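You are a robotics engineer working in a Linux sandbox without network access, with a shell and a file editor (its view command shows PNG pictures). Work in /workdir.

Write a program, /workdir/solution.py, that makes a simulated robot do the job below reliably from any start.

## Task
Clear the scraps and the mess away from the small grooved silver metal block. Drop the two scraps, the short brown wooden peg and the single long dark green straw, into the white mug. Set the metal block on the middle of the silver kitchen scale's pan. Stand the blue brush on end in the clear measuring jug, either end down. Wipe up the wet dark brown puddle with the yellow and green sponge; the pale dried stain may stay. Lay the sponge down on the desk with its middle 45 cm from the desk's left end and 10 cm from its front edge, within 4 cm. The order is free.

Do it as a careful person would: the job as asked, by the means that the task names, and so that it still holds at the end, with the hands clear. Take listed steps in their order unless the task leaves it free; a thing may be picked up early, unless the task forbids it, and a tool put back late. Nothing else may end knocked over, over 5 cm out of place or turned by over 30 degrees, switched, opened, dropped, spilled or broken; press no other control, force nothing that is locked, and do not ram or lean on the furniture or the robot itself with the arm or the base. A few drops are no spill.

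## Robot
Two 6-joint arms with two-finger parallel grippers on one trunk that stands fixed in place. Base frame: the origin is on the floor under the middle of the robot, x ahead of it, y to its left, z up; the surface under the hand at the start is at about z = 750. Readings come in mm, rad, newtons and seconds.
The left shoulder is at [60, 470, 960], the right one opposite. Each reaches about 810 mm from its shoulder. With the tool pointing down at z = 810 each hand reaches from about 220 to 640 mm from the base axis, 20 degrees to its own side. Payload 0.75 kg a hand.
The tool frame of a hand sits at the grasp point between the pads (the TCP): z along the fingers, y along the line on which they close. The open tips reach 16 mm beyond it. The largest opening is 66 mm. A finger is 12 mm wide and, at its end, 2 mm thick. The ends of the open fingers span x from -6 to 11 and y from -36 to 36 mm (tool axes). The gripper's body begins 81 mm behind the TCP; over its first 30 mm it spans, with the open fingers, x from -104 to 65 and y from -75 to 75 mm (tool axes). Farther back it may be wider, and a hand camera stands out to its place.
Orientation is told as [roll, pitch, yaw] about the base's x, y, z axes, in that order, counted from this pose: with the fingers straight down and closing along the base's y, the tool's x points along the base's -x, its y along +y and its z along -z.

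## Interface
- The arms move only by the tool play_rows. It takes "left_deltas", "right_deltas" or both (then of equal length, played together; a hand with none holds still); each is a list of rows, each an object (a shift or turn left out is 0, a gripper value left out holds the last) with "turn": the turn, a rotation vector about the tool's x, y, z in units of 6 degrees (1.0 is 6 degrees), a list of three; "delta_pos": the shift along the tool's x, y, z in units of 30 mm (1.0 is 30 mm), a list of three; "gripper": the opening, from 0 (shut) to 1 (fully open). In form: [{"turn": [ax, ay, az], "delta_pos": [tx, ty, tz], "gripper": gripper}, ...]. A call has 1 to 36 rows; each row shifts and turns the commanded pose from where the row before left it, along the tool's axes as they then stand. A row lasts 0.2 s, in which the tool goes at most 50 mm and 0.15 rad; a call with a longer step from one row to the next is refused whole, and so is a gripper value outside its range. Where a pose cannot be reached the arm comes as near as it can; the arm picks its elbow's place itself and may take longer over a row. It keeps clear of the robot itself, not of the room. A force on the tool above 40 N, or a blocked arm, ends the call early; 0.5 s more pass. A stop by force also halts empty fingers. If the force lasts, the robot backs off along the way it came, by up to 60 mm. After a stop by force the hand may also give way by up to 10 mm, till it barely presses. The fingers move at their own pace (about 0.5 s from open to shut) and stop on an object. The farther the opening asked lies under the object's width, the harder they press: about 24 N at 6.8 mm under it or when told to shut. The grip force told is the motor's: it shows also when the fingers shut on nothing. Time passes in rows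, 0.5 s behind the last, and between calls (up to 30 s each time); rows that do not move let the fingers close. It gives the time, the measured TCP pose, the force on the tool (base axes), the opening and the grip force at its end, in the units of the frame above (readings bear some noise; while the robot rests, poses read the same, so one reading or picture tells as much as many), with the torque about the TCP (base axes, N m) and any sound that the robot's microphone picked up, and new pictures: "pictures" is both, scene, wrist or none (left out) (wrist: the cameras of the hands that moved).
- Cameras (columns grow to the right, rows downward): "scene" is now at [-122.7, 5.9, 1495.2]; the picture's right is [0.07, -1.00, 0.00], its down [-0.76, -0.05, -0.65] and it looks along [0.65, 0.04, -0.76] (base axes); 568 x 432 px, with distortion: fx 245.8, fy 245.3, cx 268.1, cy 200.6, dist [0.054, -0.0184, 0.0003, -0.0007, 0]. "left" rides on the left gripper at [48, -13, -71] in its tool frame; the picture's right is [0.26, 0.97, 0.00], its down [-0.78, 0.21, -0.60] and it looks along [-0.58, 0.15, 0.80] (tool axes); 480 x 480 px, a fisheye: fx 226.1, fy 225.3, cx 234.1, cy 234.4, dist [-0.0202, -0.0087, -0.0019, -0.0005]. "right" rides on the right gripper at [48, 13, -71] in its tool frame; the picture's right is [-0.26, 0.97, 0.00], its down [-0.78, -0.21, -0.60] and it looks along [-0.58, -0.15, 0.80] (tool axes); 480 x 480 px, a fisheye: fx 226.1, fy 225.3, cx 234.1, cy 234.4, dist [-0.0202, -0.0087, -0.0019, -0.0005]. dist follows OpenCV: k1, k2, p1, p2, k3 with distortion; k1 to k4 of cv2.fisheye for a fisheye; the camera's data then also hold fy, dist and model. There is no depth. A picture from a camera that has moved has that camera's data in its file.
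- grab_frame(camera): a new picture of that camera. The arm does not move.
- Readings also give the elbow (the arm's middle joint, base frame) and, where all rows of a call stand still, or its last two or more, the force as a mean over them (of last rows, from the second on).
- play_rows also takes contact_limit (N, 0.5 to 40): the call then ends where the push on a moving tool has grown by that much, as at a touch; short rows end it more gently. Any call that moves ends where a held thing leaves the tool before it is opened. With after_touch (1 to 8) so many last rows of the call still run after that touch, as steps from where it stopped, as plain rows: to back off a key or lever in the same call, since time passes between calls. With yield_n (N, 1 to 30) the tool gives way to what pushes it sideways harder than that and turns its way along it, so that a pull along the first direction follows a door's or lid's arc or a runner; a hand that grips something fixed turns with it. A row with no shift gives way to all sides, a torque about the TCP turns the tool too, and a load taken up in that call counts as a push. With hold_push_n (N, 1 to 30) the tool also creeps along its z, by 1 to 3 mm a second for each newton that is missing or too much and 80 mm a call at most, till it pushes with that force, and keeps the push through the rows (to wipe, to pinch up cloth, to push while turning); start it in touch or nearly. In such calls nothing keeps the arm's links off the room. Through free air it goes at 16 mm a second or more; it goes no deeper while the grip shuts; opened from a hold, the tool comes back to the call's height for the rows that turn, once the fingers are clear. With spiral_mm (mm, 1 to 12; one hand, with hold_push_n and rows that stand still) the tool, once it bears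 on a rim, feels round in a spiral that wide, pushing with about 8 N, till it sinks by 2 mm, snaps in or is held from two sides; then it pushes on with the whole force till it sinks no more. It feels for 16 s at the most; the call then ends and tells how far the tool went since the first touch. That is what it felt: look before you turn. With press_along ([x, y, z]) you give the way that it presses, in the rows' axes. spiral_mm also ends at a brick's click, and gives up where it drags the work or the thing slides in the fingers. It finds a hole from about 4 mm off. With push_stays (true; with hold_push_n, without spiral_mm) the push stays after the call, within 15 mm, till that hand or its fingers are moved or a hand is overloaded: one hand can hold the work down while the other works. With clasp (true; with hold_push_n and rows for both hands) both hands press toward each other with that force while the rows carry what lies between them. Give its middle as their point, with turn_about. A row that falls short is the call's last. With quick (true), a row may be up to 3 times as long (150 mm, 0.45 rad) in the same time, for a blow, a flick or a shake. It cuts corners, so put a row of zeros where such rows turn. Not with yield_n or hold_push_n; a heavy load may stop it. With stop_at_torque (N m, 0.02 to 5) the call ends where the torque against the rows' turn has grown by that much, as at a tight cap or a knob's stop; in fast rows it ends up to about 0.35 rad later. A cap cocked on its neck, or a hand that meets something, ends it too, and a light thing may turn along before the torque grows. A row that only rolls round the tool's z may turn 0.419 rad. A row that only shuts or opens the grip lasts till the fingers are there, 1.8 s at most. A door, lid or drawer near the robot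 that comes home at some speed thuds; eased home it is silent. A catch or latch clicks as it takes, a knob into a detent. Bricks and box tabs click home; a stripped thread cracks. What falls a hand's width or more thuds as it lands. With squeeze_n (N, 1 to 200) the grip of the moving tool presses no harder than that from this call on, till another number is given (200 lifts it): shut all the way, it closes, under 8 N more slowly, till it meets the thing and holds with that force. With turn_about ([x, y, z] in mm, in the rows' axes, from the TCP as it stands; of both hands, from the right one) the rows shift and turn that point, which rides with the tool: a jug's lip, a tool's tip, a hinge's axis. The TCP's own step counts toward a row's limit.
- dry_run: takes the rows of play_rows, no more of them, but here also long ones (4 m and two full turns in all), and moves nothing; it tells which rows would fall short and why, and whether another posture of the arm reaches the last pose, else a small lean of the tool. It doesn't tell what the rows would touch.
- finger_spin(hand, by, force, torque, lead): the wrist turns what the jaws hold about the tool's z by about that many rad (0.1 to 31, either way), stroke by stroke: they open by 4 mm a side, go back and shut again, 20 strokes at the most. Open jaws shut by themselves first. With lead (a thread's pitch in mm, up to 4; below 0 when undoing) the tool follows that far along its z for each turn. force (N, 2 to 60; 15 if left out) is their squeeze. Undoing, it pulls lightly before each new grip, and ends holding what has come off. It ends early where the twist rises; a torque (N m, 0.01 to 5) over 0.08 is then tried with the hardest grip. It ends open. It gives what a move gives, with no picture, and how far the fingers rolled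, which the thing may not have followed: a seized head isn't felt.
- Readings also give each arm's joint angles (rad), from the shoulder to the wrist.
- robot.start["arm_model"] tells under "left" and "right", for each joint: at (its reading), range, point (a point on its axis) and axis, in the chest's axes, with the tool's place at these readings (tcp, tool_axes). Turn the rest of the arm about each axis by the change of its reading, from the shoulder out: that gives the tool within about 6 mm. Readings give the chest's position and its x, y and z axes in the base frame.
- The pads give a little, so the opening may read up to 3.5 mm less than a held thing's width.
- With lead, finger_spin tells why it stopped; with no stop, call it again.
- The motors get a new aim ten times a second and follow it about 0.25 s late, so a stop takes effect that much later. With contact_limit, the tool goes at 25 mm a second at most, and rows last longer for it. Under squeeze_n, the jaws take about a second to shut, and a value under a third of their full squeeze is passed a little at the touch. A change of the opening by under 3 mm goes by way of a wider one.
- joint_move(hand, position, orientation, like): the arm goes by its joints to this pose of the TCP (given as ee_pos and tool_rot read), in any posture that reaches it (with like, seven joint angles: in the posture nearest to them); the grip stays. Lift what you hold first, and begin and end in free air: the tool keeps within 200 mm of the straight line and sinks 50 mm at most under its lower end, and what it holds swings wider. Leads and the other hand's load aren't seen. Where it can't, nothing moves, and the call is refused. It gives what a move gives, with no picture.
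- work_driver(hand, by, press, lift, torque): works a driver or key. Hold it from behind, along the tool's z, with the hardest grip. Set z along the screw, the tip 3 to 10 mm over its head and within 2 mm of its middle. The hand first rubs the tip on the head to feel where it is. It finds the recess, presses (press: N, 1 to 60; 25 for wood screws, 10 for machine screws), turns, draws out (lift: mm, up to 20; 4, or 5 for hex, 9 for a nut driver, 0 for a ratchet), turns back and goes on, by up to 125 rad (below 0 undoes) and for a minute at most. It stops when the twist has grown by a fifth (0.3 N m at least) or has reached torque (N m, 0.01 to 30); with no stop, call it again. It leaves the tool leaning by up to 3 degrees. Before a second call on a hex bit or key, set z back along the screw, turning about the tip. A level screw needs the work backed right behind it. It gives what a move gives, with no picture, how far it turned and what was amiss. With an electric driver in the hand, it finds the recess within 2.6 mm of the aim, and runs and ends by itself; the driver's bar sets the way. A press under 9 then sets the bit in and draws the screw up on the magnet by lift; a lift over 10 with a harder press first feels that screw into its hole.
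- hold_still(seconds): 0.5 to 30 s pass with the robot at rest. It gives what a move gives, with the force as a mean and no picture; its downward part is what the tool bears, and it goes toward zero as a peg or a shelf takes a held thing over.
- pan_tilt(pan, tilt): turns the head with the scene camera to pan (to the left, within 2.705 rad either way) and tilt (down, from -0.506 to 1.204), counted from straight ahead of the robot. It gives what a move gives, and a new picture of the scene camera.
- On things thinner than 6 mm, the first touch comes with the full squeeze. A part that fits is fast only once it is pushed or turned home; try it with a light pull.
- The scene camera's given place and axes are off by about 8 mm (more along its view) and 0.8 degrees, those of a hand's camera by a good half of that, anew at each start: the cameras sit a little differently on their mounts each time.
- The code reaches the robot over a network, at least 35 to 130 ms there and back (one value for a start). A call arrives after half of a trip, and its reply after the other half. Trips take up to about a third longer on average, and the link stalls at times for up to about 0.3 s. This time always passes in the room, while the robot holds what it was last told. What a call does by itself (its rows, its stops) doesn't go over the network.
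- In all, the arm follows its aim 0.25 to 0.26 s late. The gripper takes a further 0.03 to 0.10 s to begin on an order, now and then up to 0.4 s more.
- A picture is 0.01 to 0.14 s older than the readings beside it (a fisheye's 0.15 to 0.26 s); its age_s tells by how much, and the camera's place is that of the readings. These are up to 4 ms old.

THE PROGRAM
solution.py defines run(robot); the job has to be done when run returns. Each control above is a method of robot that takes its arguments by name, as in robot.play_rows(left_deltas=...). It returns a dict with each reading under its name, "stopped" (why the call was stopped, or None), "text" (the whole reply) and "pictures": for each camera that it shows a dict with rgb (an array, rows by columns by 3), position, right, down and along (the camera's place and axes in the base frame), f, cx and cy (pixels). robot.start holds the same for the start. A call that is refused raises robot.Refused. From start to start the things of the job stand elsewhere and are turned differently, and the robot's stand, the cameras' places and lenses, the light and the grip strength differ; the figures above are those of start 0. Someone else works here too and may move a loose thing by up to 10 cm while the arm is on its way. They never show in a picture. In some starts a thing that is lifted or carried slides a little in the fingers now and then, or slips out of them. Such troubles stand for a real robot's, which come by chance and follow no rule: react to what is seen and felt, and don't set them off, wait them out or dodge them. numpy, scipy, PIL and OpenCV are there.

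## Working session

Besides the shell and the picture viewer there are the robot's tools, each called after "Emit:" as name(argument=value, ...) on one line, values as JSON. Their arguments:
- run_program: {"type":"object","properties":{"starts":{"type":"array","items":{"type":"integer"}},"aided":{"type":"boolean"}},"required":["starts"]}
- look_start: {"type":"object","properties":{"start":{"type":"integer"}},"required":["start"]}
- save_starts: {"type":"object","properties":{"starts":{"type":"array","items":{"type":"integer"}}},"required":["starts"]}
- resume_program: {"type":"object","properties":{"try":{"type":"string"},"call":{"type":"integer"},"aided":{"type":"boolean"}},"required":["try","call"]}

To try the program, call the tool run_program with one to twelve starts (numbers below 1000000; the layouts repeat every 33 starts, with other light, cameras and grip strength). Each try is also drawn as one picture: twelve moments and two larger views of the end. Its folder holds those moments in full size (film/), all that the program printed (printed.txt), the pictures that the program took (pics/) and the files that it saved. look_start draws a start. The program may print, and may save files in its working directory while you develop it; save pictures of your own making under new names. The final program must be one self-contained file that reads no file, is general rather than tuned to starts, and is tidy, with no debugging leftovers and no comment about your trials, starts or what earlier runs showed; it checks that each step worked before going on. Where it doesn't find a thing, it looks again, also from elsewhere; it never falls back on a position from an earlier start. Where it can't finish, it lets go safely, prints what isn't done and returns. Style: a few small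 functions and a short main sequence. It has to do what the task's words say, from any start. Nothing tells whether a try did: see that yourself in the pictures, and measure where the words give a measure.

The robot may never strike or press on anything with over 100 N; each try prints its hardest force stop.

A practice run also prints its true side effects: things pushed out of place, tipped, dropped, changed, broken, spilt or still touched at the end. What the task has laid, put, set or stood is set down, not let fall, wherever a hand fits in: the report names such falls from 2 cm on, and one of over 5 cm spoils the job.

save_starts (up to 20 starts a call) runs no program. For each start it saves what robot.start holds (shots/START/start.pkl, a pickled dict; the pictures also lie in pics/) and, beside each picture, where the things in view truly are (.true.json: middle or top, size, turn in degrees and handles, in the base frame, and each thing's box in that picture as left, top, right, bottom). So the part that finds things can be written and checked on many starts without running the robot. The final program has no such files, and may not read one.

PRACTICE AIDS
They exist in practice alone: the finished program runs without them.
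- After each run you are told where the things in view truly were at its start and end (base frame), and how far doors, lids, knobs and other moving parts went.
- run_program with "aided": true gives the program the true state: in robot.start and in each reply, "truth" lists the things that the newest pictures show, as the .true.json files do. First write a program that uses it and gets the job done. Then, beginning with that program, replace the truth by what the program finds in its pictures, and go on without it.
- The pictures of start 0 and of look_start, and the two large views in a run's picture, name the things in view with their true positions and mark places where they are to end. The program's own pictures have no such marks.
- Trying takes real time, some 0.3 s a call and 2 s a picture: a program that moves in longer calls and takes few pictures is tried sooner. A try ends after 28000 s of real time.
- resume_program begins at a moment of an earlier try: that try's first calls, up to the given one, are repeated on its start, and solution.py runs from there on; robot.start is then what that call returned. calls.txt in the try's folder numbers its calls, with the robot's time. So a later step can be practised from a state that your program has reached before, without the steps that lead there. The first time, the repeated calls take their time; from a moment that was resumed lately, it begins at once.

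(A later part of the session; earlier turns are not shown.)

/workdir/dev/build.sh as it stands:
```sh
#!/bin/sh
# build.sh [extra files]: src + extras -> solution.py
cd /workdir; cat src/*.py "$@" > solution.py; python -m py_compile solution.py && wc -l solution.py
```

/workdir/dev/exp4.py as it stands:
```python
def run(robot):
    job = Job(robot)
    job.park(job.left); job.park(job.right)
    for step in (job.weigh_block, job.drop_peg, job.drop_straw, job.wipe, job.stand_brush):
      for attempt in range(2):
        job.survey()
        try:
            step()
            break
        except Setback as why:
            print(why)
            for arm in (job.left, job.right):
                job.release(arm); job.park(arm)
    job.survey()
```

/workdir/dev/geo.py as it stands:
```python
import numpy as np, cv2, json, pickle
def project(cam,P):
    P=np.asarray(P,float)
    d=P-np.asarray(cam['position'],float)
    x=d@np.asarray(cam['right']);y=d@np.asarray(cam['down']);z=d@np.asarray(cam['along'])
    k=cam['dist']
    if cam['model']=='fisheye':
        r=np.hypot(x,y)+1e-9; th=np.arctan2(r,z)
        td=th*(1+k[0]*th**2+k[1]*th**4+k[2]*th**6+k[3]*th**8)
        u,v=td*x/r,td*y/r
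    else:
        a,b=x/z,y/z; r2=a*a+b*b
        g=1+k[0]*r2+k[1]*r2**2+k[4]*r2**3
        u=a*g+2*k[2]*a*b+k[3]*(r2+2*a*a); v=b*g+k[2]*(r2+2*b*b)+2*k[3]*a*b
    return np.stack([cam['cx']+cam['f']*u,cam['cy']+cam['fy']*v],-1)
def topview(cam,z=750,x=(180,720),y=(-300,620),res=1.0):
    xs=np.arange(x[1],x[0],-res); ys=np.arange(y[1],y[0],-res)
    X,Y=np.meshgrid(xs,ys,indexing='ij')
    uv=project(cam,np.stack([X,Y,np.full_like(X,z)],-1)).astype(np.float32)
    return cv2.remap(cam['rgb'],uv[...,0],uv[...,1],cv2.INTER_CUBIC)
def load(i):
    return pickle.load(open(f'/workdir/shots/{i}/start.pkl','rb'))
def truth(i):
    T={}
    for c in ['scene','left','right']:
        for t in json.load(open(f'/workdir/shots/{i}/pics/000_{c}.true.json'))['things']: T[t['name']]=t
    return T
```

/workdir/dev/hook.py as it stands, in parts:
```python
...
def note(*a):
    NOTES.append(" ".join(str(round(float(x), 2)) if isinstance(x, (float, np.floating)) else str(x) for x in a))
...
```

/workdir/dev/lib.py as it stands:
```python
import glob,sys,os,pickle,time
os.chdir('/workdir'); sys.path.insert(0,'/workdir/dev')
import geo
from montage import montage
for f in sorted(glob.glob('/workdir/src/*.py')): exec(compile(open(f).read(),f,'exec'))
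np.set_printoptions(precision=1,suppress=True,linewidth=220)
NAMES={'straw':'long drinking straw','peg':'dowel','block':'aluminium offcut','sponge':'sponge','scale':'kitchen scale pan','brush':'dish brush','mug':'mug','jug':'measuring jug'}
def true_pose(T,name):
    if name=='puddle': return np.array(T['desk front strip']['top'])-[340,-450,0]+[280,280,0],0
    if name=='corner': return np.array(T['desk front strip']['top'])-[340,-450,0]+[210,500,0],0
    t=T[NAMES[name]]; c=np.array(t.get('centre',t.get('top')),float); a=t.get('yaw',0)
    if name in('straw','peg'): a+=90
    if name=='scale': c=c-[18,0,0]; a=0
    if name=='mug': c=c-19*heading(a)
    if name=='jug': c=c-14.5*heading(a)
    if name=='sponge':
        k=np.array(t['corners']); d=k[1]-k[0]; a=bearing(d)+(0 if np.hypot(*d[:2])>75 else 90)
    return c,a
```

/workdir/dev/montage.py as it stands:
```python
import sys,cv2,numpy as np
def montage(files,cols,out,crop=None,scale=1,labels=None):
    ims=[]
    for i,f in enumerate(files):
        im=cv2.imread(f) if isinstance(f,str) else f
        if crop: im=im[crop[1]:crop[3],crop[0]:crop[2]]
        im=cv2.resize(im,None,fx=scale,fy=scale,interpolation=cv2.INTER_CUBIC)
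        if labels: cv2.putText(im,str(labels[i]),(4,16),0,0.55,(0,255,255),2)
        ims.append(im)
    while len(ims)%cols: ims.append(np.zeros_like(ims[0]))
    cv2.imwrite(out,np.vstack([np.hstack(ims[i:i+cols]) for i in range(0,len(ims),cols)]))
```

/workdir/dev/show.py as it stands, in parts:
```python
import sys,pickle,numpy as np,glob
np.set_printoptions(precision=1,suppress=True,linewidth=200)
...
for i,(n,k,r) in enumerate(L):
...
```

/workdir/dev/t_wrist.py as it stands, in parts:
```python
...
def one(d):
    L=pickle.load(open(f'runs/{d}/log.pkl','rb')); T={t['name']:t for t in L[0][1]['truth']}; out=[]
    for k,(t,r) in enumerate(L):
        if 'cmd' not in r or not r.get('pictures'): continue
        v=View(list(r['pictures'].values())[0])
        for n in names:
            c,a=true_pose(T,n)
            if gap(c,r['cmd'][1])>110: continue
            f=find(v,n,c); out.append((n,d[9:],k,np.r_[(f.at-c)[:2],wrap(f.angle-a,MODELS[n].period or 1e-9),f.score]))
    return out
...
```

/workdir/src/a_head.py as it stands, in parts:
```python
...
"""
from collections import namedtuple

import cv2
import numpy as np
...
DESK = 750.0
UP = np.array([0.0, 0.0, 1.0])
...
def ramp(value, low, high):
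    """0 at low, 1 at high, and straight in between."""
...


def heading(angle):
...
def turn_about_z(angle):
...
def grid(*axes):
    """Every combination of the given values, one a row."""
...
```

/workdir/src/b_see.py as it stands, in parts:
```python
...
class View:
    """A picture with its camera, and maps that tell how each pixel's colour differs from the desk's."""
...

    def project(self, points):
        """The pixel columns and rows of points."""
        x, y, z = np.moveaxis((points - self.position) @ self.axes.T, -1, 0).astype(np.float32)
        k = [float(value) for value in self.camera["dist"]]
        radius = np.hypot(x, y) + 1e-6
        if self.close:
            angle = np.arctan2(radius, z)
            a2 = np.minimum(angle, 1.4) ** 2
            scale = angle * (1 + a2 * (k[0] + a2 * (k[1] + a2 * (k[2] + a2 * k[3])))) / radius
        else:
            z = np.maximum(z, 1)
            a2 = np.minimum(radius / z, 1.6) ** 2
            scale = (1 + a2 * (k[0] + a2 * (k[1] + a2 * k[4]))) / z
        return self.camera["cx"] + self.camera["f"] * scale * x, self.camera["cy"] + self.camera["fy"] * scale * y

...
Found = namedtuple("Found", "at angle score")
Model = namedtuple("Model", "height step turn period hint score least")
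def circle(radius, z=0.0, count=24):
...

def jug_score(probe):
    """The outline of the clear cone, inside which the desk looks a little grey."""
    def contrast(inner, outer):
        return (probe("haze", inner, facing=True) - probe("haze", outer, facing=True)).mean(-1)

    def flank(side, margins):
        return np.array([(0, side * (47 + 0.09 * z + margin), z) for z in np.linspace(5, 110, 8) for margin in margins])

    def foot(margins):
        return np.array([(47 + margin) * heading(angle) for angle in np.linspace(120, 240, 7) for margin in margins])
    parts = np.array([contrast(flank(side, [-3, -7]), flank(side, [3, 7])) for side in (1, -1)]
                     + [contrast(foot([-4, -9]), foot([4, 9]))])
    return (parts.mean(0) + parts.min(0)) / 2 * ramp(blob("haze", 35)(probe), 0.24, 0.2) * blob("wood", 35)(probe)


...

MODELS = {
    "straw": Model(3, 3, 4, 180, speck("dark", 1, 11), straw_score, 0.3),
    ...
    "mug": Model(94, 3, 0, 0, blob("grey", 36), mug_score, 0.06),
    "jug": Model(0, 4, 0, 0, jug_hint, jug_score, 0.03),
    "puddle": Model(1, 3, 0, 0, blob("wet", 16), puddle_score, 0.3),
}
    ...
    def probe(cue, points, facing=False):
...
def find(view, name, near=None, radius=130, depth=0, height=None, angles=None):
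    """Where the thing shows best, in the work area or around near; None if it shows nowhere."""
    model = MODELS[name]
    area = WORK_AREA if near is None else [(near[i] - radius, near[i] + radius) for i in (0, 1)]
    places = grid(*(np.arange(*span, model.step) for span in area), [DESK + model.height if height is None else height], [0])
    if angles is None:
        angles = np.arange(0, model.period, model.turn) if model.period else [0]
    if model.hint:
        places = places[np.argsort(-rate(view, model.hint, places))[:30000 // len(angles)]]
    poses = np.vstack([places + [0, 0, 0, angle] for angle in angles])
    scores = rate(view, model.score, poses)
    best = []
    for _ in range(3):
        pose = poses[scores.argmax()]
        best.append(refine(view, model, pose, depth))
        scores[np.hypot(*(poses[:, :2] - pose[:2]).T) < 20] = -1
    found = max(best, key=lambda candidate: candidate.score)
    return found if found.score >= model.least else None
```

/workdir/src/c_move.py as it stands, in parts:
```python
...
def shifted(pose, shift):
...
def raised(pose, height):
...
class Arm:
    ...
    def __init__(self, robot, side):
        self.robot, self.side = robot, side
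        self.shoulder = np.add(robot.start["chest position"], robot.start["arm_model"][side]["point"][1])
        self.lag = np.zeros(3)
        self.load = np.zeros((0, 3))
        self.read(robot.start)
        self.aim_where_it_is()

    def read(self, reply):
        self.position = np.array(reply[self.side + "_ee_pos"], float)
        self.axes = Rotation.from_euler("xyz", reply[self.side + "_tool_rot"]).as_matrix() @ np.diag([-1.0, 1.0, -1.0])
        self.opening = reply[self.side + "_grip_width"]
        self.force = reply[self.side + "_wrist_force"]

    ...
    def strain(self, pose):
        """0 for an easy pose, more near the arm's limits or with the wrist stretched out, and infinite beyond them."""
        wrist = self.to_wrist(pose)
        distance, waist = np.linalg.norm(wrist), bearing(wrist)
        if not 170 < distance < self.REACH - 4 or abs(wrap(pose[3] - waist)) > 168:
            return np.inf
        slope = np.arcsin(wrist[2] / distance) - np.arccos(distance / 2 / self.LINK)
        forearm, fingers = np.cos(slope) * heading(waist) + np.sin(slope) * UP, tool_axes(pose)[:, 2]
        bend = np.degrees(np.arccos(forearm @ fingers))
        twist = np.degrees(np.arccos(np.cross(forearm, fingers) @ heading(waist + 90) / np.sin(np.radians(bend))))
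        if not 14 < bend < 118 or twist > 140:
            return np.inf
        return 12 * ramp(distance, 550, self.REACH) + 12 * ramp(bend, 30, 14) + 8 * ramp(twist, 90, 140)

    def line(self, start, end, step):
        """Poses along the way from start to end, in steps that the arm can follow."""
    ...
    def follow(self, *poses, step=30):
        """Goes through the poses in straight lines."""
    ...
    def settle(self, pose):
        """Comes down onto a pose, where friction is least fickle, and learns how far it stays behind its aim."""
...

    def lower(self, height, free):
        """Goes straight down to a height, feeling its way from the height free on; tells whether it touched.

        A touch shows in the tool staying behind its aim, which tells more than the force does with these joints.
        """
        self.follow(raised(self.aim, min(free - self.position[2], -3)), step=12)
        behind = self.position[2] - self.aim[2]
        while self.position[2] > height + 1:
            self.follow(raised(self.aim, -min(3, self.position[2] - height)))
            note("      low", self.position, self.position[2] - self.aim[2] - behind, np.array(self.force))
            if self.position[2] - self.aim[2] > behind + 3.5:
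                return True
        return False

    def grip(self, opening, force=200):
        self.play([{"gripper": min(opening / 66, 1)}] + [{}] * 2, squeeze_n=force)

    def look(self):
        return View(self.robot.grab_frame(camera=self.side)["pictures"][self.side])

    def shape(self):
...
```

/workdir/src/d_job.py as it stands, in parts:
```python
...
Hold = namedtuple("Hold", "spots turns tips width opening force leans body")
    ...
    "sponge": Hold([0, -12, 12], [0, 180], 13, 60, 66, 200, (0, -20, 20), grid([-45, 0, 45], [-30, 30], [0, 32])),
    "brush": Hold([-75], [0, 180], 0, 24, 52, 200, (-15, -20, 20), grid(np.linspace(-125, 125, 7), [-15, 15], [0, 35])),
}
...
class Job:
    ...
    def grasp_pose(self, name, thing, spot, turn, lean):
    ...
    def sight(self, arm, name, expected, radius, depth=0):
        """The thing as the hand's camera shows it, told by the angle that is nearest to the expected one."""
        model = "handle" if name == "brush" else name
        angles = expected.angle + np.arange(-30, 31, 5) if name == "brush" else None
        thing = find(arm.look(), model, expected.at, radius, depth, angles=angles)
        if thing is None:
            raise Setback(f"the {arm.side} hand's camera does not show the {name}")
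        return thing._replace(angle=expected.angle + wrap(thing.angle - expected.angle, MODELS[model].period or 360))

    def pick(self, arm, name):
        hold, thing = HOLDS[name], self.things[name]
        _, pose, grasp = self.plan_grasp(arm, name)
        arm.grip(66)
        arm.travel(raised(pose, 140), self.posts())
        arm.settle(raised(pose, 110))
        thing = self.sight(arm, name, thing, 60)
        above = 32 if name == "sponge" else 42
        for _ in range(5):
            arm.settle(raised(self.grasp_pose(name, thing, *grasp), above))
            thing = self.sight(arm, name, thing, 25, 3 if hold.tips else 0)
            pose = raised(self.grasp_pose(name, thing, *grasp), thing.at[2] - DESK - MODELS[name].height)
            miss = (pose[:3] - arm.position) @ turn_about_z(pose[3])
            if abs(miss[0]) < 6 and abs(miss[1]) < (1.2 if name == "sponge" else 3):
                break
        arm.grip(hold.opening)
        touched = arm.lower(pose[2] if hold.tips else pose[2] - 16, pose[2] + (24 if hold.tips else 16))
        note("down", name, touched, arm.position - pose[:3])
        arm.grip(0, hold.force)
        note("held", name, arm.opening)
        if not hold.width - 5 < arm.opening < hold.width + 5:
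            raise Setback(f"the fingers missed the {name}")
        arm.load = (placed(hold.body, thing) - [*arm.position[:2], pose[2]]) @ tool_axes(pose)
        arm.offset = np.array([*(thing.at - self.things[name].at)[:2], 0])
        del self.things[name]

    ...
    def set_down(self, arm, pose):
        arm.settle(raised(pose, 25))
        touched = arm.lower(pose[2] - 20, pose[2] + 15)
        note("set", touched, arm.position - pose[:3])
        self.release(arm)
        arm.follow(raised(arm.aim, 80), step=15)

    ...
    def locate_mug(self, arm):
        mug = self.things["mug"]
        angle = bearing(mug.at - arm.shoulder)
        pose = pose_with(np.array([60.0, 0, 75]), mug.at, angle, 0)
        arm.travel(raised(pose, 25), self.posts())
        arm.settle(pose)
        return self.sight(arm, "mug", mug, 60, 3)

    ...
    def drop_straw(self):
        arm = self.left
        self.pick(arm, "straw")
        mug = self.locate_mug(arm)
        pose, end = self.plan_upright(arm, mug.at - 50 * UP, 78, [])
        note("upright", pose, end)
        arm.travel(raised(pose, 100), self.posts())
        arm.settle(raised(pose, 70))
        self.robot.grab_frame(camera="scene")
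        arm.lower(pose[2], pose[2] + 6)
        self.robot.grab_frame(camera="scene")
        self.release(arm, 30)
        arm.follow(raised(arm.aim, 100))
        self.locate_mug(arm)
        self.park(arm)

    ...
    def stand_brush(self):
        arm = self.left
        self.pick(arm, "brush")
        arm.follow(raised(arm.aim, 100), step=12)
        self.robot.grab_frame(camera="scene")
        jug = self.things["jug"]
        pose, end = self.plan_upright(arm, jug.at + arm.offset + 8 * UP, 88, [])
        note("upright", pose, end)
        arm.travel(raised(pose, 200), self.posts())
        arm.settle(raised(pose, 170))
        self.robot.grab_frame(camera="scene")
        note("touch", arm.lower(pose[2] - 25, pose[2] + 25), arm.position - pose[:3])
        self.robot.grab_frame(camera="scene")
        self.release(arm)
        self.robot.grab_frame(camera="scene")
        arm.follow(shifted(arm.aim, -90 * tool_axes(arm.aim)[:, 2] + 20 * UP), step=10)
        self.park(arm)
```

View /workdir/view/m.png

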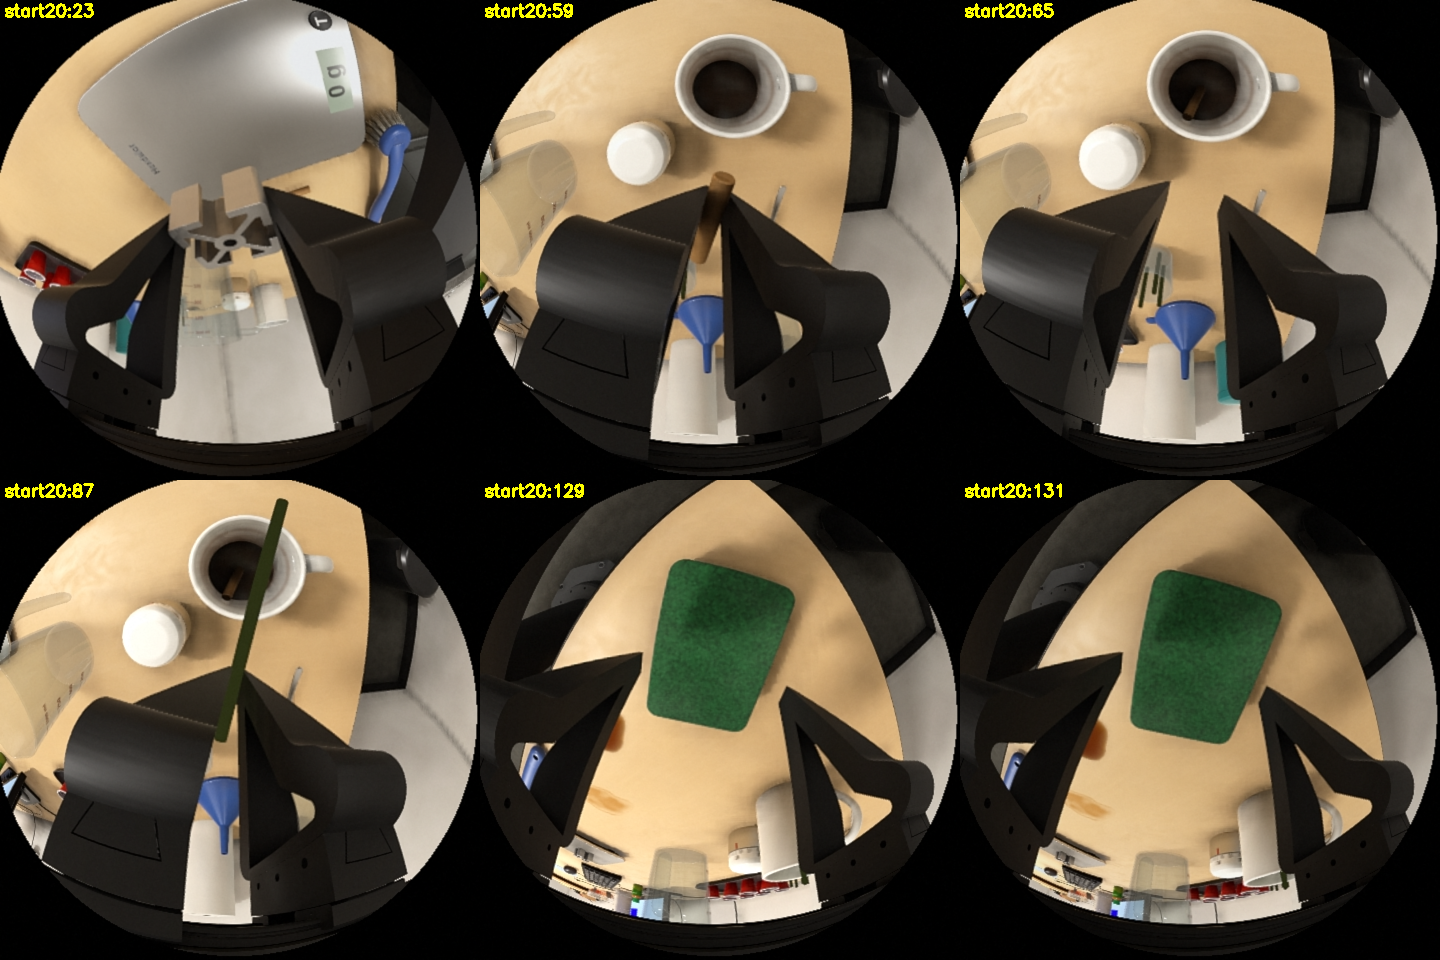

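```bash
cd /workdir; python - <<'E'
s=open('src/b_see.py').read()
s=s.replace('''def jug_score(probe):''','''def rim_score(probe):
    """The mug from right above: a white ring around a dark bottom."""
    ring = probe("grey", np.vstack([circle(38), circle(36)])) - probe("grey", np.vstack([circle(40), circle(43)]))
    return ring.mean(-1) * ramp(probe("dark", circle(15, -85, 8)).mean(-1), 0.2, 0.6)


def ear_score(probe):
    """The mug's handle, from right above; the origin is the middle of the rim."""
    along = [50, 57, 64, 70]
    return probe("grey", grid(along, [-3, 0, 3], [-18])).mean(-1) - probe("grey", grid(along, [-14, 14], [-18])).mean(-1)


def jug_score(probe):''')
s=s.replace('''    "jug": Model(''','''    "rim": Model(94, 2.5, 0, 0, None, rim_score, 0.25),
    "jug": Model(''')
open('src/b_see.py','w').write(s)
s=open('src/c_move.py').read()
s=s.replace('''        twist = np.degrees(np.arccos(np.cross(forearm, fingers) @ heading(waist + 90) / np.sin(np.radians(bend))))
''','''        hinge = np.cross(forearm, fingers)
        twist = np.degrees(np.arctan2(np.linalg.norm(np.cross(hinge, heading(waist + 90))), hinge @ heading(waist + 90)))
''')
open('src/c_move.py','w').write(s)
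s=open('src/d_job.py').read()
s=s.replace('return self.sight(arm, "mug", mug, 60, 3)','return self.sight(arm, "rim", mug, 60, 3)').replace('np.array([60.0, 0, 75])','np.array([45.0, 0, 105])')
s=s.replace('''        arm.grip(0, hold.force)
''','''        arm.grip(42 if name == "sponge" else 0, hold.force)
''').replace('if not hold.width - 5 < arm.opening','if name != "sponge" and not hold.width - 5 < arm.opening')
s=s.replace('note("held", name, arm.opening)','note("held", name, arm.opening, arm.squeeze)')
open('src/d_job.py','w').write(s)
s=open('src/c_move.py').read()
s=s.replace('''        self.force = reply''','''        self.squeeze = reply[self.side + "_grip_force"]
        self.force = reply''')
open('src/c_move.py','w').write(s)
E
sed -i 's/(job.weigh_block, job.drop_peg, job.drop_straw/(job.drop_straw/' dev/exp4.py; sed -i 's/range(2)/range(1)/' dev/exp4.py
dev/build.sh dev/exp4.py dev/hook.py
cat > dev/n.sh <<'E'
#!/bin/sh
grep -v "find \(block\|peg\|straw\|sponge\|scale\|brush\|mug\|jug\|puddle\) [^d]*$" /workdir/runs/$1/notes.txt | grep -v "^      low" | cut -c1-170
E
chmod +x dev/n.sh
```

```text
754 solution.py
```

Emit:
run_program(starts=[20], aided=true)

```text
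start 20: the program ran to its end; ended at 152 s after 104 calls; force stops 1, the hardest at 46 N; side effects: sponge was laid on the spill, not wiped over it; picture: runs/010_start20/film.png
truly, at the start (base frame, mm): dowel middle [364.0, 25.0, 754.0], turned -90.0 degrees; mug middle [490.0, 361.0, 797.0], turned 92.0 degrees; long drinking straw middle [319.0, 218.0, 753.0], turned 20.0 degrees; aluminium offcut middle [351.0, 99.0, 760.0], turned 138.0 degrees; kitchen scale pan top [398.0, -110.0, 768.0], turned -90.0 degrees; dish brush middle [240.0, 60.0, 770.0], turned -90.0 degrees; measuring jug middle [527.0, 102.0, 822.0], turned 143.0 degrees; sponge middle [299.0, 404.0, 766.0]; desk front strip top [340.0, -450.0, 750.0], turned -90.0 degrees; kitchen scale tare button middle [294.0, -165.0, 769.0], slid to -0.0 (shut 0.0, open 2.0); kitchen scale middle [380.0, -110.0, 759.0], turned -90.0 degrees; dial middle [540.0, 250.0, 798.0], turned to 0.0 degrees (shut 0.0, open 355.0); kitchen timer middle [540.0, 250.0, 767.0], turned -90.0 degrees; short stirring straw middle [688.0, 262.0, 794.0], turned -90.0 degrees
truly, at the end (base frame, mm): dowel middle [364.0, 25.0, 754.0], turned -90.0 degrees; mug middle [490.0, 361.0, 797.0], turned 92.0 degrees; long drinking straw middle [490.0, 348.0, 809.0], turned 140.0 degrees; aluminium offcut middle [351.0, 99.0, 760.0], turned 138.0 degrees; kitchen scale pan top [398.0, -110.0, 768.0], turned -90.0 degrees; dish brush middle [240.0, 60.0, 770.0], turned -90.0 degrees; measuring jug middle [527.0, 102.0, 822.0], turned 143.0 degrees; sponge middle [286.0, 430.0, 766.0]; desk front strip top [340.0, -450.0, 750.0], turned -90.0 degrees; control key middle [505.0, -368.0, 770.0],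 slid to -0.0 (shut 0.0, open 3.0); function key middle [514.0, -392.0, 770.0], slid to -0.0 (shut 0.0, open 3.0); alt key middle [522.0, -415.0, 770.0], slid to -0.0 (shut 0.0, open 3.0); shift key middle [525.0, -368.0, 771.0], slid to -0.0 (shut 0.0, open 3.0); kitchen scale tare button middle [294.0, -165.0, 769.0], slid to -0.0 (shut 0.0, open 2.0); letter z key middle [536.0, -397.0, 771.0], slid to -0.0 (shut 0.0, open 3.0); letter x key middle [542.0, -415.0, 771.0], slid to -0.0 (shut 0.0, open 3.0)
truly, parts that move: kitchen scale tare button slides from 0 (shut) to 2 (open) mm: -0 at the start, -0 to -0 on the way, -0 at the end; dial turns from 0 (shut) to 355 (open) degrees: 0 at the start, 0 to 0 on the way, 0 at the end; control key slides from 0 (shut) to 3 (open) mm: -0 at the start, -0 to -0 on the way, -0 at the end; function key slides from 0 (shut) to 3 (open) mm: -0 at the start, -0 to -0 on the way, -0 at the end; alt key slides from 0 (shut) to 3 (open) mm: -0 at the start, -0 to -0 on the way, -0 at the end; shift key slides from 0 (shut) to 3 (open) mm: -0 at the start, -0 to -0 on the way, -0 at the end; letter z key slides from 0 (shut) to 3 (open) mm: -0 at the start, -0 to -0 on the way, -0 at the end; letter x key slides from 0 (shut) to 3 (open) mm: -0 at the start, -0 to -0 on the way, -0 at the end
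#76 the left arm was stopped: stopped in row 3 (left hand): the force on the tool passed its limit at 46 N (the readings are from after the stop); the commanded pose is now the measured one
#99 the fingers missed the brush
```

```bash
cd /workdir; dev/n.sh 010_start20; python dev/show.py 010_start20 55 100 | cut -c1-175
```

```text
#3 picture ['scene'] t 7.3
#7 picture ['left'] t 
   find straw [315.9 205.  753. ] 114.67 0.84 d [-0.8 -9.9  0. ]
#9 picture ['left'] t 
   find straw [311.6 204.5 753. ] 114.8 0.83 d [-4.4 -0.5  0. ]
#11 picture ['left'] t 
   find straw [312.9 204.2 753. ] 115.0 0.85 d [ 1.3 -0.3  0. ]
down straw True [-0.5  1.  -0.9]
held straw 4.7 33.2
#25 picture ['left'] t 
   find rim [491.5 332.8 837.8] 0.0 0.62 d [ 1.7 -5.9 -6.2]
upright [497.1 324.9 885.7 -80.   63. ] [91.2 -4.2 36.7]
#28 picture ['scene'] t 
#32 picture ['scene'] t 
#37 picture ['left'] t 
   find rim [491.  332.6 841. ] 0.0 0.67 d [ 1.2 -6.  -3. ]
#39 picture ['scene'] t 62.2
#43 picture ['left'] t 
   find sponge [299.2 399.4 782. ] 127.4 0.72 d [ 3.4 -2.1  0. ]
#45 picture ['left'] t 
   find sponge [296.6 399.9 774.9] 127.2 0.74 d [-2.7  0.6 -7.1]
#47 picture ['left'] t 
   find sponge [297.3 400.3 778.7] 127.6 0.73 d [0.7 0.3 3.8]
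down sponge False [-1.  -0.7 -1.2]
held sponge 41.5 0.1
#62 picture ['left'] t 
touch True [  2.9  29.8 -10.1]
#75 picture ['scene'] t 
#76 STOP stopped in row 3 (left hand): the force on the tool passed its limit at 46 N (the readings are from after the stop); the commanded pose is now the mea
PRINT #76 the left arm was stopped: stopped in row 3 (left hand): the force on the tool passed its limit at 46 N (the readings are from after the stop); the commanded pos
#81 picture ['scene'] t 112.3
#85 picture ['left'] t 
   find handle [242.   40.6 775. ] 274.12 0.9 d [  8.5 -20.4   0. ]
#87 picture ['left'] t 
   find handle [240.   36.4 775. ] 274.12 0.94 d [-2.  -4.2  0. ]
#89 picture ['left'] t 
   find handle [240.7  36.1 775. ] 274.03 0.94 d [ 0.7 -0.3  0. ]
down brush True [-0.3  0.3  1.5]
held brush 43.4 32.7
PRINT #99 the fingers missed the brush
#104 picture ['scene'] t 152.2
55 play l 1 {} t 82.5 p [298.7 397.2 782.9] F [ 3.1 -0.3  8.3] w 65.7 0.2 q [ 17.   9. 143.  -1.  27. -35.] 
56 play l 1 {} t 83.3 p [299.  397.2 779.9] F [ 2.1 -0.3  9. ] w 65.7 0.6 q [ 17.   9. 143.  -1.  26. -35.] 
57 play l 1 {} t 84.0 p [298.8 397.3 777.6] F [ 1.7 -0.9  5.7] w 65.4 0.1 q [ 17.  10. 143.  -1.  26. -35.] 
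58 play l 1 {} t 84.8 p [297.8 397.6 774.5] F [1.2 0.4 7.3] w 65.4 0.1 q [ 17.  11. 143.  -1.  25. -35.] 
59 play l 3 {'squeeze_n': 200} t 86.2 p [297.7 397.6 774.1] F [-0.3 -0.4  5.3] w 41.5 0.1 q [ 17.  11. 143.  -1.  25. -35.] 
60 play l 11 {} t 89.0 p [278.9 276.3 874.7] F [-6.5  6.8  1.7] w 41.5 0.0 q [ 42.  -1. 129.  -1.  52. -47.] 
61 play l 5 {} t 90.5 p [275.7 184.2 875.8] F [ 2.2 -1.4  4.7] w 41.5 0.1 q [ 53.  10. 115.  -1.  55. -36.] 
62 grab_frame {'camera': 'left'}
63 play l 7 {} t 92.6 p [281.2 304.2 800. ] F [ 0.3 -1.6  6.6] w 41.5 0.0 q [ 37.   9. 137.  -1.  33. -52.] 
64 play l 1 {} t 93.4 p [281.8 304.  790.8] F [ 1.9 -1.   5.7] w 41.5 0.1 q [ 37.  11. 137.  -1.  31. -52.] 
65 play l 1 {} t 94.1 p [281.9 303.9 787.3] F [ 2.9 -1.9  5.5] w 41.5 0.0 q [ 37.  11. 137.  -1.  31. -52.] 
66 play l 1 {} t 94.9 p [281.1 304.7 783.6] F [-1.9  0.5  5.4] w 41.5 0.1 q [ 37.  12. 137.  -1.  30. -52.] 
67 play l 1 {} t 95.7 p [281.5 304.1 781.3] F [ 0.5 -0.8  6.1] w 41.5 0.1 q [ 37.  12. 137.  -1.  30. -52.] 
68 play l 1 {} t 96.4 p [281.8 303.9 778.6] F [-0.1  0.   6.1] w 41.5 0.0 q [ 37.  13. 137.  -1.  29. -52.] 
69 play l 1 {} t 97.2 p [282.  303.6 775.9] F [ 2.2 -0.7  6.4] w 41.5 0.0 q [ 37.  14. 137.  -1.  28. -52.] 
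70 play l 1 {} t 98.0 p [281.7 303.8 772.4] F [1.9 0.3 5.9] w 41.5 0.1 q [ 37.  14. 137.  -1.  28. -52.] 
71 play l 1 {} t 98.7 p [281.7 303.3 769. ] F [ 2.6 -1.3  5.5] w 41.5 0.0 q [ 37.  15. 137.  -1.  27. -52.] 
72 play l 1 {} t 99.5 p [281.8 303.2 766.6] F [ 0.  -2.2  6.7] w 41.5 0.0 q [ 37.  16. 137.  -1.  27. -52.] 
73 play l 1 {} t 100.2 p [281.8 303.3 765.8] F [-1.2  0.3 18.2] w 40.9 0.0 q [ 37.  16. 137.  -1.  26. -52.] 
74 play l 1 {} t 101.0 p [282.3 303.3 765.6] F [-5.1  3.3 28.8] w 40.0 0.0 q [ 37.  16. 137.  -1.  26. -52.] 
75 grab_frame {'camera': 'scene'}
76 play l 6 {} t 102.2 p [280.5 302.4 765.9] F [-0.5 -3.2 10.9] w 43.7 0.2 q [ 38.  16. 137.  -2.  27. -49.] stopped in row 3 (left hand): the force on the tool passed its lim
77 play l 3 {'squeeze_n': 200} t 103.5 p [276.8 302.4 766.2] F [-11.6  -1.1  14.3] w 63.5 0.0 q [ 38.  16. 137.  -2.  28. -49.] 
78 play l 25 {} t 109.1 p [ 246.3  601.6 1074.7] F [-6.8 -4.5 -7.2] w 66.0 0.0 q [-36. -25. 111.   1.  93. -37.] 
79 play r 3 {'squeeze_n': 200} t 110.2 p [ 247.3 -451.5 1078.2] F [ 0.5  0.1 -0.4] w 66.0 0.0 q [  4. -32. 116.   1.  96.   4.] 
80 play r 2 {} t 111.2 p [ 247.3 -451.5 1078.2] F [ 0.9 -0.3  0.3] w 66.0 0.0 q [  4. -32. 116.   1.  96.   4.] 
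81 pan_ l 0 {'pan': 0.3, 'tilt': 0.92} t 112.3 p [ 246.4  602.7 1075.2] F [-5.5 -5.1 -7.4] w 66.0 0.0 q [-37. -25. 111.   1.  93. -37.] 
82 play l 3 {'squeeze_n': 200} t 119.8 p [ 247.2  603.3 1076.2] F [-2.7 -3.5 -2.2] w 66.0 0.0 q [-37. -25. 111.   1.  93. -37.] 
83 play l 18 {} t 124.0 p [231.  145.8 907. ] F [-5.4 10.1  0.7] w 66.0 0.0 q [ 61.   6. 114.   2.  56. 150.] 
84 play l 3 {} t 125.2 p [231.3 141.6 876.9] F [-0.1 -1.2  5.6] w 66.0 0.1 q [ 61.   9. 116.   2.  50. 150.] 
85 grab_frame {'camera': 'left'}
86 play l 4 {} t 126.7 p [237.8 117.4 807.6] F [ 2.  -1.5  4.8] w 66.0 0.1 q [ 63.  21. 114.   2.  39. 155.] 
87 grab_frame {'camera': 'left'}
88 play l 2 {} t 127.7 p [233.4 115.5 809.1] F [ 2.3 -1.6  5.3] w 66.0 0.1 q [ 63.  21. 114.   2.  40. 155.] 
89 grab_frame {'camera': 'left'}
90 play l 3 {'squeeze_n': 200} t 129.2 p [233.4 115.8 808.2] F [ 0.8 -2.1  5.5] w 51.8 0.1 q [ 63.  21. 114.   2.  39. 155.] 
91 play l 3 {} t 130.4 p [233.8 115.  782.3] F [ 1.2 -2.1  6. ] w 51.8 0.0 q [ 63.  25. 114.   2.  35. 155.] 
92 play l 1 {} t 131.2 p [234.2 115.1 778.9] F [-0.4 -0.9  5.6] w 51.8 0.0 q [ 63.  25. 114.   2.  35. 155.] 
93 play l 1 {} t 131.9 p [234.5 115.  775.5] F [ 0.2 -2.2  4.9] w 51.8 0.0 q [ 63.  26. 114.   2.  34. 155.] 
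94 play l 1 {} t 132.7 p [234.4 115.3 773.3] F [-0.4 -0.6  4.8] w 51.8 0.1 q [ 63.  26. 114.   2.  34. 155.] 
95 play l 1 {} t 133.4 p [234.7 115.1 769.9] F [ 0.8 -1.3  5. ] w 51.8 0.1 q [ 63.  27. 114.   2.  33. 155.] 
96 play l 1 {} t 134.2 p [234.8 115.1 767.3] F [ 0.4 -0.3  7.1] w 51.8 0.4 q [ 63.  27. 114.   2.  33. 155.] 
97 play l 1 {} t 135.0 p [234.9 115.1 767.2] F [-0.1  0.2 11.1] w 51.8 0.0 q [ 63.  27. 114.   2.  33. 155.] 
98 play l 1 {} t 135.8 p [234.9 115.1 767.2] F [-0.1  0.3 10.3] w 51.8 0.1 q [ 63.  27. 114.   2.  33. 155.] 
99 play l 3 {'squeeze_n': 200} t 141.7 p [231.9 114.9 767.1] F [-4.5  0.  14.3] w 43.4 32.7 q [ 63.  27. 115.   2.  33. 155.] 
100 play l 3 {'squeeze_n': 200} t 143.1 p [228.  114.3 767. ] F [-6.6  1.4 14.4] w 62.9 0.1 q [ 64.  27. 115.   3.  33. 155.] 
```

View /workdir/runs/010_start20/film.png

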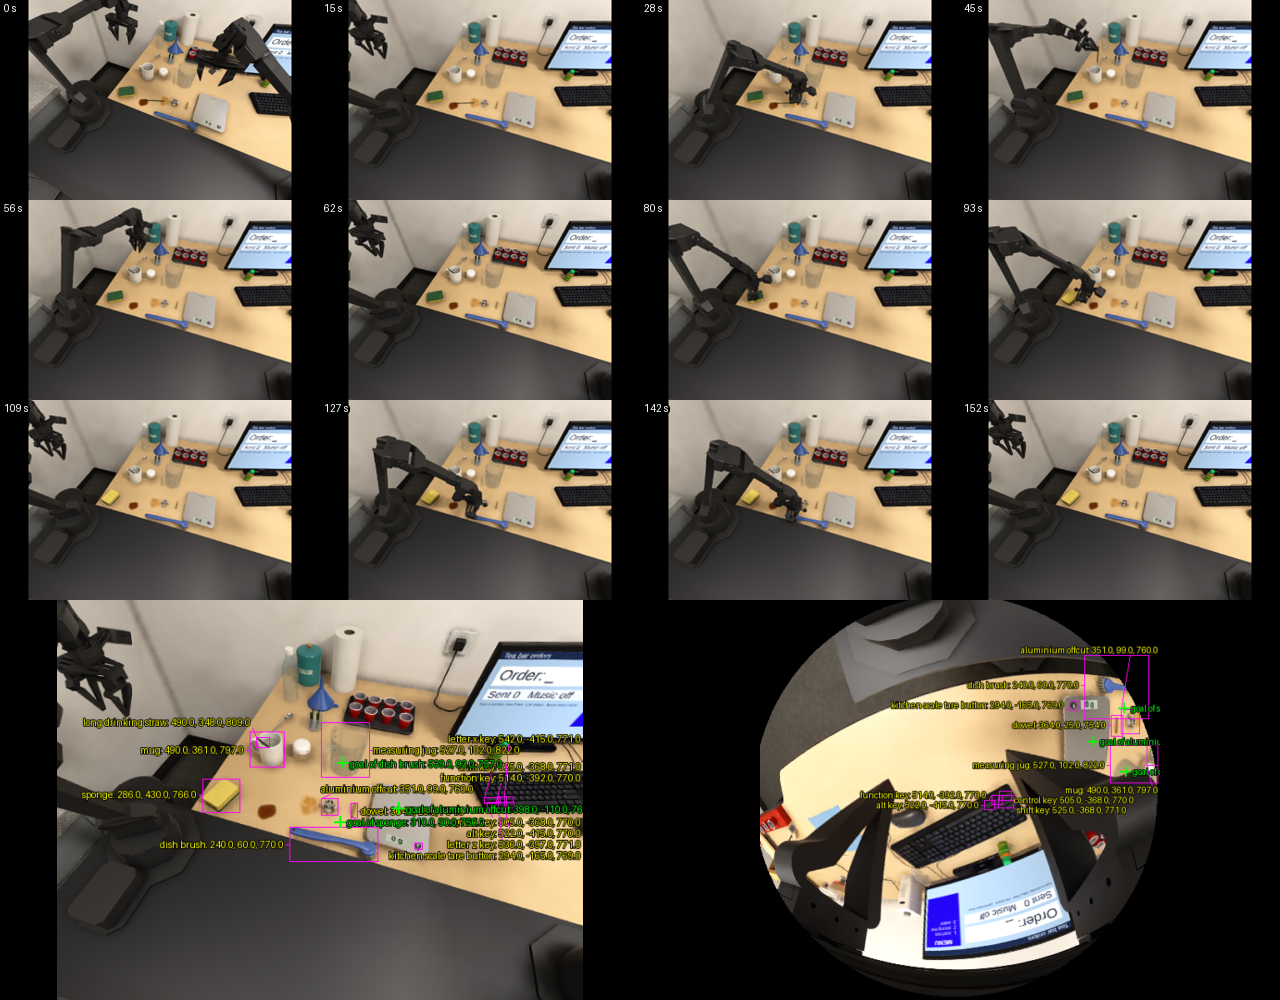

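```bash
cd /workdir/dev; cat > chk9.py <<'E'
from lib import *
def plane(cam,r,h,res=0.2):
    p=np.array(r[h+'_ee_pos']); R=Rotation.from_euler('xyz',r[h+'_tool_rot']).as_matrix()@np.diag([-1.,1,-1])
    xs=np.arange(25,-25,-res); ys=np.arange(-60,60,res)
    P=np.stack(np.meshgrid(xs,ys,[16.],indexing='ij'),-1)[:,:,0]@R.T+p
    uv=geo.project(cam,P).astype(np.float32)
    return cv2.remap(cam['rgb'][...,::-1].copy(),uv[...,0],uv[...,1],cv2.INTER_CUBIC)
def marks(im):
    im=im.copy()
    for y in (-33,33): cv2.line(im,(int((y+60)*5),0),(int((y+60)*5),250),(0,255,0),1)
    for x in (0,9): cv2.line(im,(0,int((25-x)*5)),(600,int((25-x)*5)),(0,255,0),1)
    return im
ims=[]
for h in ('left','right'):
    A=[plane(geo.load(i)['pictures'][h],geo.load(i),h) for i in range(73)]
    ims.append(marks((np.mean([a.max(-1)>70 for a in A],0)[...,None].repeat(3,-1)*255).astype(np.uint8)))
for d,k,h in (('009_start20',131,'left'),('009_start20',9,'right'),('008_start0',40,'left'),('008_start0',9,'right')):
    L=pickle.load(open(f'runs/{d}/log.pkl','rb')); ims.append(marks(plane(L[k][2]['pictures'][h],L[k-1][2],h)))
montage(ims,2,'view/m.png')
E
python chk9.py
```

```text
(no output)
```

View /workdir/view/m.png

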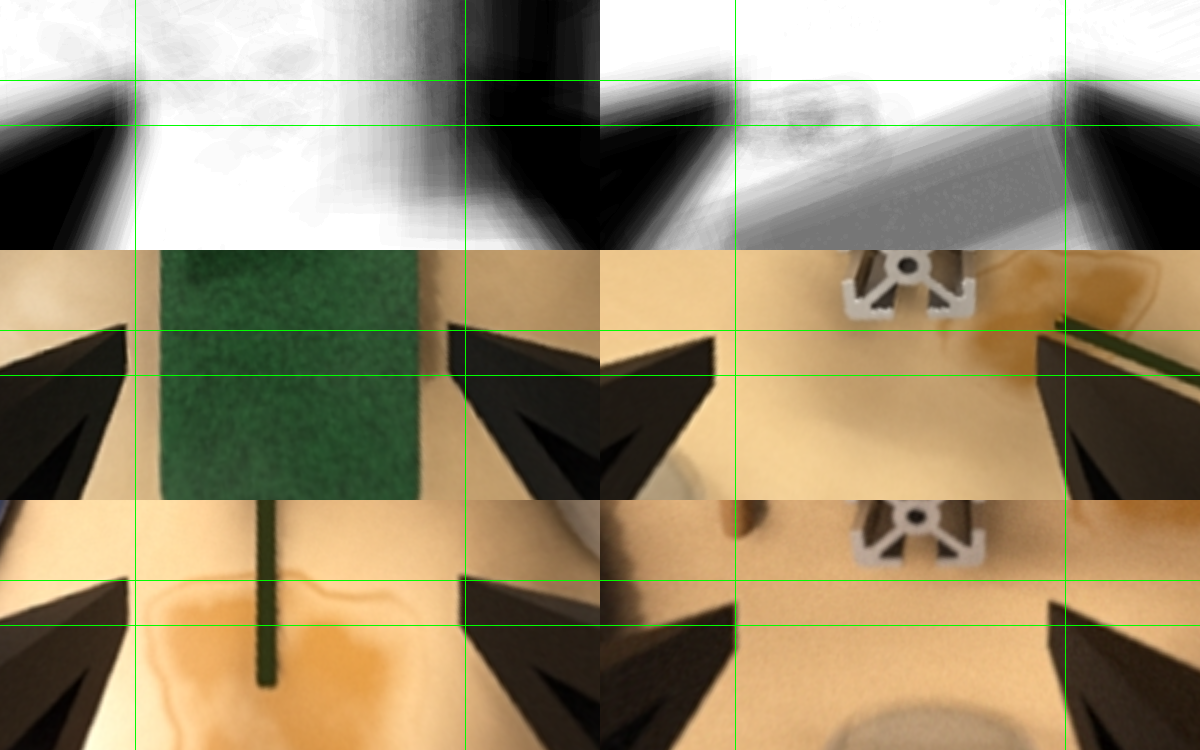

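```bash
cd /workdir; python - <<'E'
s=open('src/b_see.py').read()
s=s.replace('''MODELS = {''','''def tips_score(probe):
    """The open fingers' dark tips, in the tool's frame: their inner edges and the edges that slope away."""
    margins = np.array([0.4, 1.0, 2.0])

    def edges(side, margins):
        sloping = grid(margins, [36, 39, 42], [0])
        sloping[:, 0] += 9 - 0.32 * (sloping[:, 1] - 33)
        return [points * [1, side, 1] for points in (grid([1, 3, 5], 33 - margins, [0]), sloping)]
    contrasts = np.array([(probe("dark", inner) - probe("dark", outer)).mean(-1) for side in (1, -1)
                          for inner, outer in zip(edges(side, -margins), edges(side, margins))])
    return (contrasts.mean(0) + contrasts.min(0)) / 2


MODELS = {''')
s=s.replace('''    "puddle": Model(''','''    "tips": Model(0, 1, 0, 0, None, tips_score, 0.4),
    "puddle": Model(''')
s=s.replace('''    def project(self, points):''','''    def told_in(self, origin, axes):
        """The same view, with the camera's place told in another frame."""
        view = copy(self)
        view.position, view.axes = (self.position - origin) @ axes, self.axes @ axes
        return view

    def project(self, points):''')
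open('src/b_see.py','w').write(s)
s=open('src/a_head.py').read()
s=s.replace('from collections import namedtuple\n','from collections import namedtuple\nfrom copy import copy\n')
open('src/a_head.py','w').write(s)
s=open('src/c_move.py').read()
s=s.replace('''        return View(self.robot.grab_frame(camera=self.side)["pictures"][self.side])
''','''        """The hand camera's view. Where the open finger tips show well, they tell how the camera sits on its mount."""
        view = View(self.robot.grab_frame(camera=self.side)["pictures"][self.side])
        if self.opening > 65:
            tips = find(view.told_in(self.position, self.axes), "tips", (0, 0), 9, depth=1.5, height=16)
            self.tips = max(self.tips, tips or self.tips, key=lambda found: found.score)
        view.position -= self.axes @ (self.tips.at - 16 * UP)
        return view
''')
s=s.replace('''        self.lag = np.zeros(3)
''','''        self.lag = np.zeros(3)
        self.tips = Found(16 * UP, 0, 0)
        self.floor = 0.0
''')
a=s.index('    def lower('); b=s.index('    def grip(')
s=s[:a]+'''    def lower(self, pose, above, below=0):
        """Goes down to a pose, and up to below past it, feeling its way from above; tells whether it touched.

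        A touch shows in the tool staying behind its aim, which tells more than the force does with these joints.
        """
        def step(down, most):
            sideways = np.clip(0.7 * (pose - [*self.position, 0, 0])[:2], -most, most)
            self.follow(shifted(self.aim, [*sideways, -down]), step=12)
            return self.position[2] - self.aim[2]
        free = step(max(self.position[2] - pose[2] - above, 3), 4)
        while self.position[2] > pose[2] - below + 1:
            behind = step(min(3, self.position[2] - pose[2] + below), 1.5)
            note("      low", self.position - pose[:3], behind - free, np.array(self.force))
            if behind > free + 3:
                return True
        return False

'''+s[b:]
open('src/c_move.py','w').write(s)
s=open('src/d_job.py').read()
a=s.index('        above = 32 if'); b=s.index('        arm.grip(42')
s=s[:a]+'''        for _ in range(3):
            arm.settle(raised(self.grasp_pose(name, thing, *grasp), arm.floor + (32 if name == "sponge" else 42)))
            thing = self.sight(arm, name, thing, 25)
            pose = raised(self.grasp_pose(name, thing, *grasp), arm.floor)
            miss = (pose[:3] - arm.position) @ turn_about_z(pose[3])
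            note("miss", miss)
            if abs(miss[0]) < 6 and abs(miss[1]) < (2 if name == "sponge" else 4):
                break
        arm.grip(hold.opening)
        touched = arm.lower(pose, 28 if name == "sponge" else 16, 0 if hold.tips else 16)
        note("down", name, touched, arm.position - pose[:3])
        if touched:
            arm.floor += arm.position[2] - pose[2]
            pose[2] = arm.position[2]
        if name == "sponge":
            arm.look()
'''+s[b:]
s=s.replace('''        thing = find(arm.look(), model, expected.at, radius, depth, angles=angles)''','''        thing = find(arm.look(), model, expected.at, radius, depth, DESK + arm.floor + MODELS[model].height, angles)''')
s=s.replace("arm.lower(pose[2] - 20, pose[2] + 15)","arm.lower(raised(pose, arm.floor), 12, 20)").replace("arm.lower(pose[2], pose[2] + 6)","arm.lower(pose, 6)").replace("arm.lower(pose[2] - 25, pose[2] + 25)","arm.lower(pose, 25, 25)")
s=s.replace('''        note("touch", arm.lower(raised(pose, arm.floor), 12, 20), arm.position - pose[:3])
        self.robot.grab_frame(camera="scene")
        start''','''        note("touch", arm.lower(shifted(pose, [0, 30, arm.floor]), 12, 5), arm.position - pose[:3])
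        self.robot.grab_frame(camera="scene")
        start''').replace('''arm.lower(raised(pose, arm.floor), 12, 20), arm.position - pose[:3])
        start''','''arm.lower(shifted(pose, [0, -30, arm.floor]), 12, 5), arm.position - pose[:3])
        start''')
s=s.replace('Hold([-75], [0, 180], 0, 24, 52','Hold([-75], [0, 180], 4, 24, 44').replace('arm.grip(42 if','arm.grip(46 if')
s=s.replace('- [*arm.position[:2], pose[2]]) @','- arm.position + arm.floor * UP) @')
open('src/d_job.py','w').write(s)
E
dev/build.sh dev/exp4.py dev/hook.py; cd dev; cat > chk9.py <<'E'
from lib import *
np.set_printoptions(precision=2)
for d in ('009_start20','008_start0'):
    L=pickle.load(open(f'runs/{d}/log.pkl','rb'))
    for k,(n,a,r) in enumerate(L):
        if n=='grab_frame' and a['camera']!='scene':
            h=a['camera']; q=L[k-1][2]
            if q[h+'_grip_width']<65: continue
            v=View(r['pictures'][h]).told_in(np.array(q[h+'_ee_pos']),Rotation.from_euler('xyz',q[h+'_tool_rot']).as_matrix()@np.diag([-1.,1,-1]))
            f=find(v,'tips',(0,0),9,depth=1.5,height=16); print(d,k,h,f and (f.at,round(float(f.score),2)))
E
python chk9.py
```

```text
791 solution.py
009_start20 7 right (array([-1.9 , -5.18, 18.1 ]), 0.61)
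009_start20 9 right (array([-1.97, -5.38, 17.65]), 0.54)
009_start20 37 left (array([-0.69, -0.12, 17.5 ]), 0.59)
009_start20 39 left (array([-1.  , -0.36, 17.12]), 0.43)
009_start20 41 left (array([-1.11, -0.46, 17.65]), 0.47)
009_start20 43 left (array([-0.58, -0.13, 17.2 ]), 0.45)
009_start20 45 left (array([-1.22, -0.5 , 17.35]), 0.43)
009_start20 71 left (array([ 0.14, -2.41, 17.43]), 0.68)
009_start20 73 left (array([ 0.37, -2.29, 17.57]), 0.69)
009_start20 96 left (array([ 1.68, -1.88, 17.28]), 0.57)
009_start20 98 left (array([ 1.73, -1.8 , 17.5 ]), 0.63)
009_start20 100 left (array([ 1.9 , -1.73, 17.65]), 0.62)
009_start20 102 left (array([ 1.86, -1.78, 17.28]), 0.62)
009_start20 127 left (array([ 0.59, -2.42, 18.32]), 0.76)
009_start20 129 left (array([ 0.68, -2.18, 17.72]), 0.74)
009_start20 131 left (array([ 0.66, -2.24, 18.18]), 0.69)
008_start0 7 right (array([-6.37, -2.66, 20.27]), 0.65)
008_start0 9 right (array([-6.9 , -2.45, 20.05]), 0.66)
008_start0 11 right (array([-6.82, -2.61, 19.9 ]), 0.66)
008_start0 23 left None
008_start0 25 left None
008_start0 38 left (array([ 1.65, -1.56, 14.2 ]), 0.58)
008_start0 40 left (array([ 1.42, -1.27, 15.02]), 0.63)
008_start0 42 left (array([ 1.25, -1.19, 14.35]), 0.64)
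```

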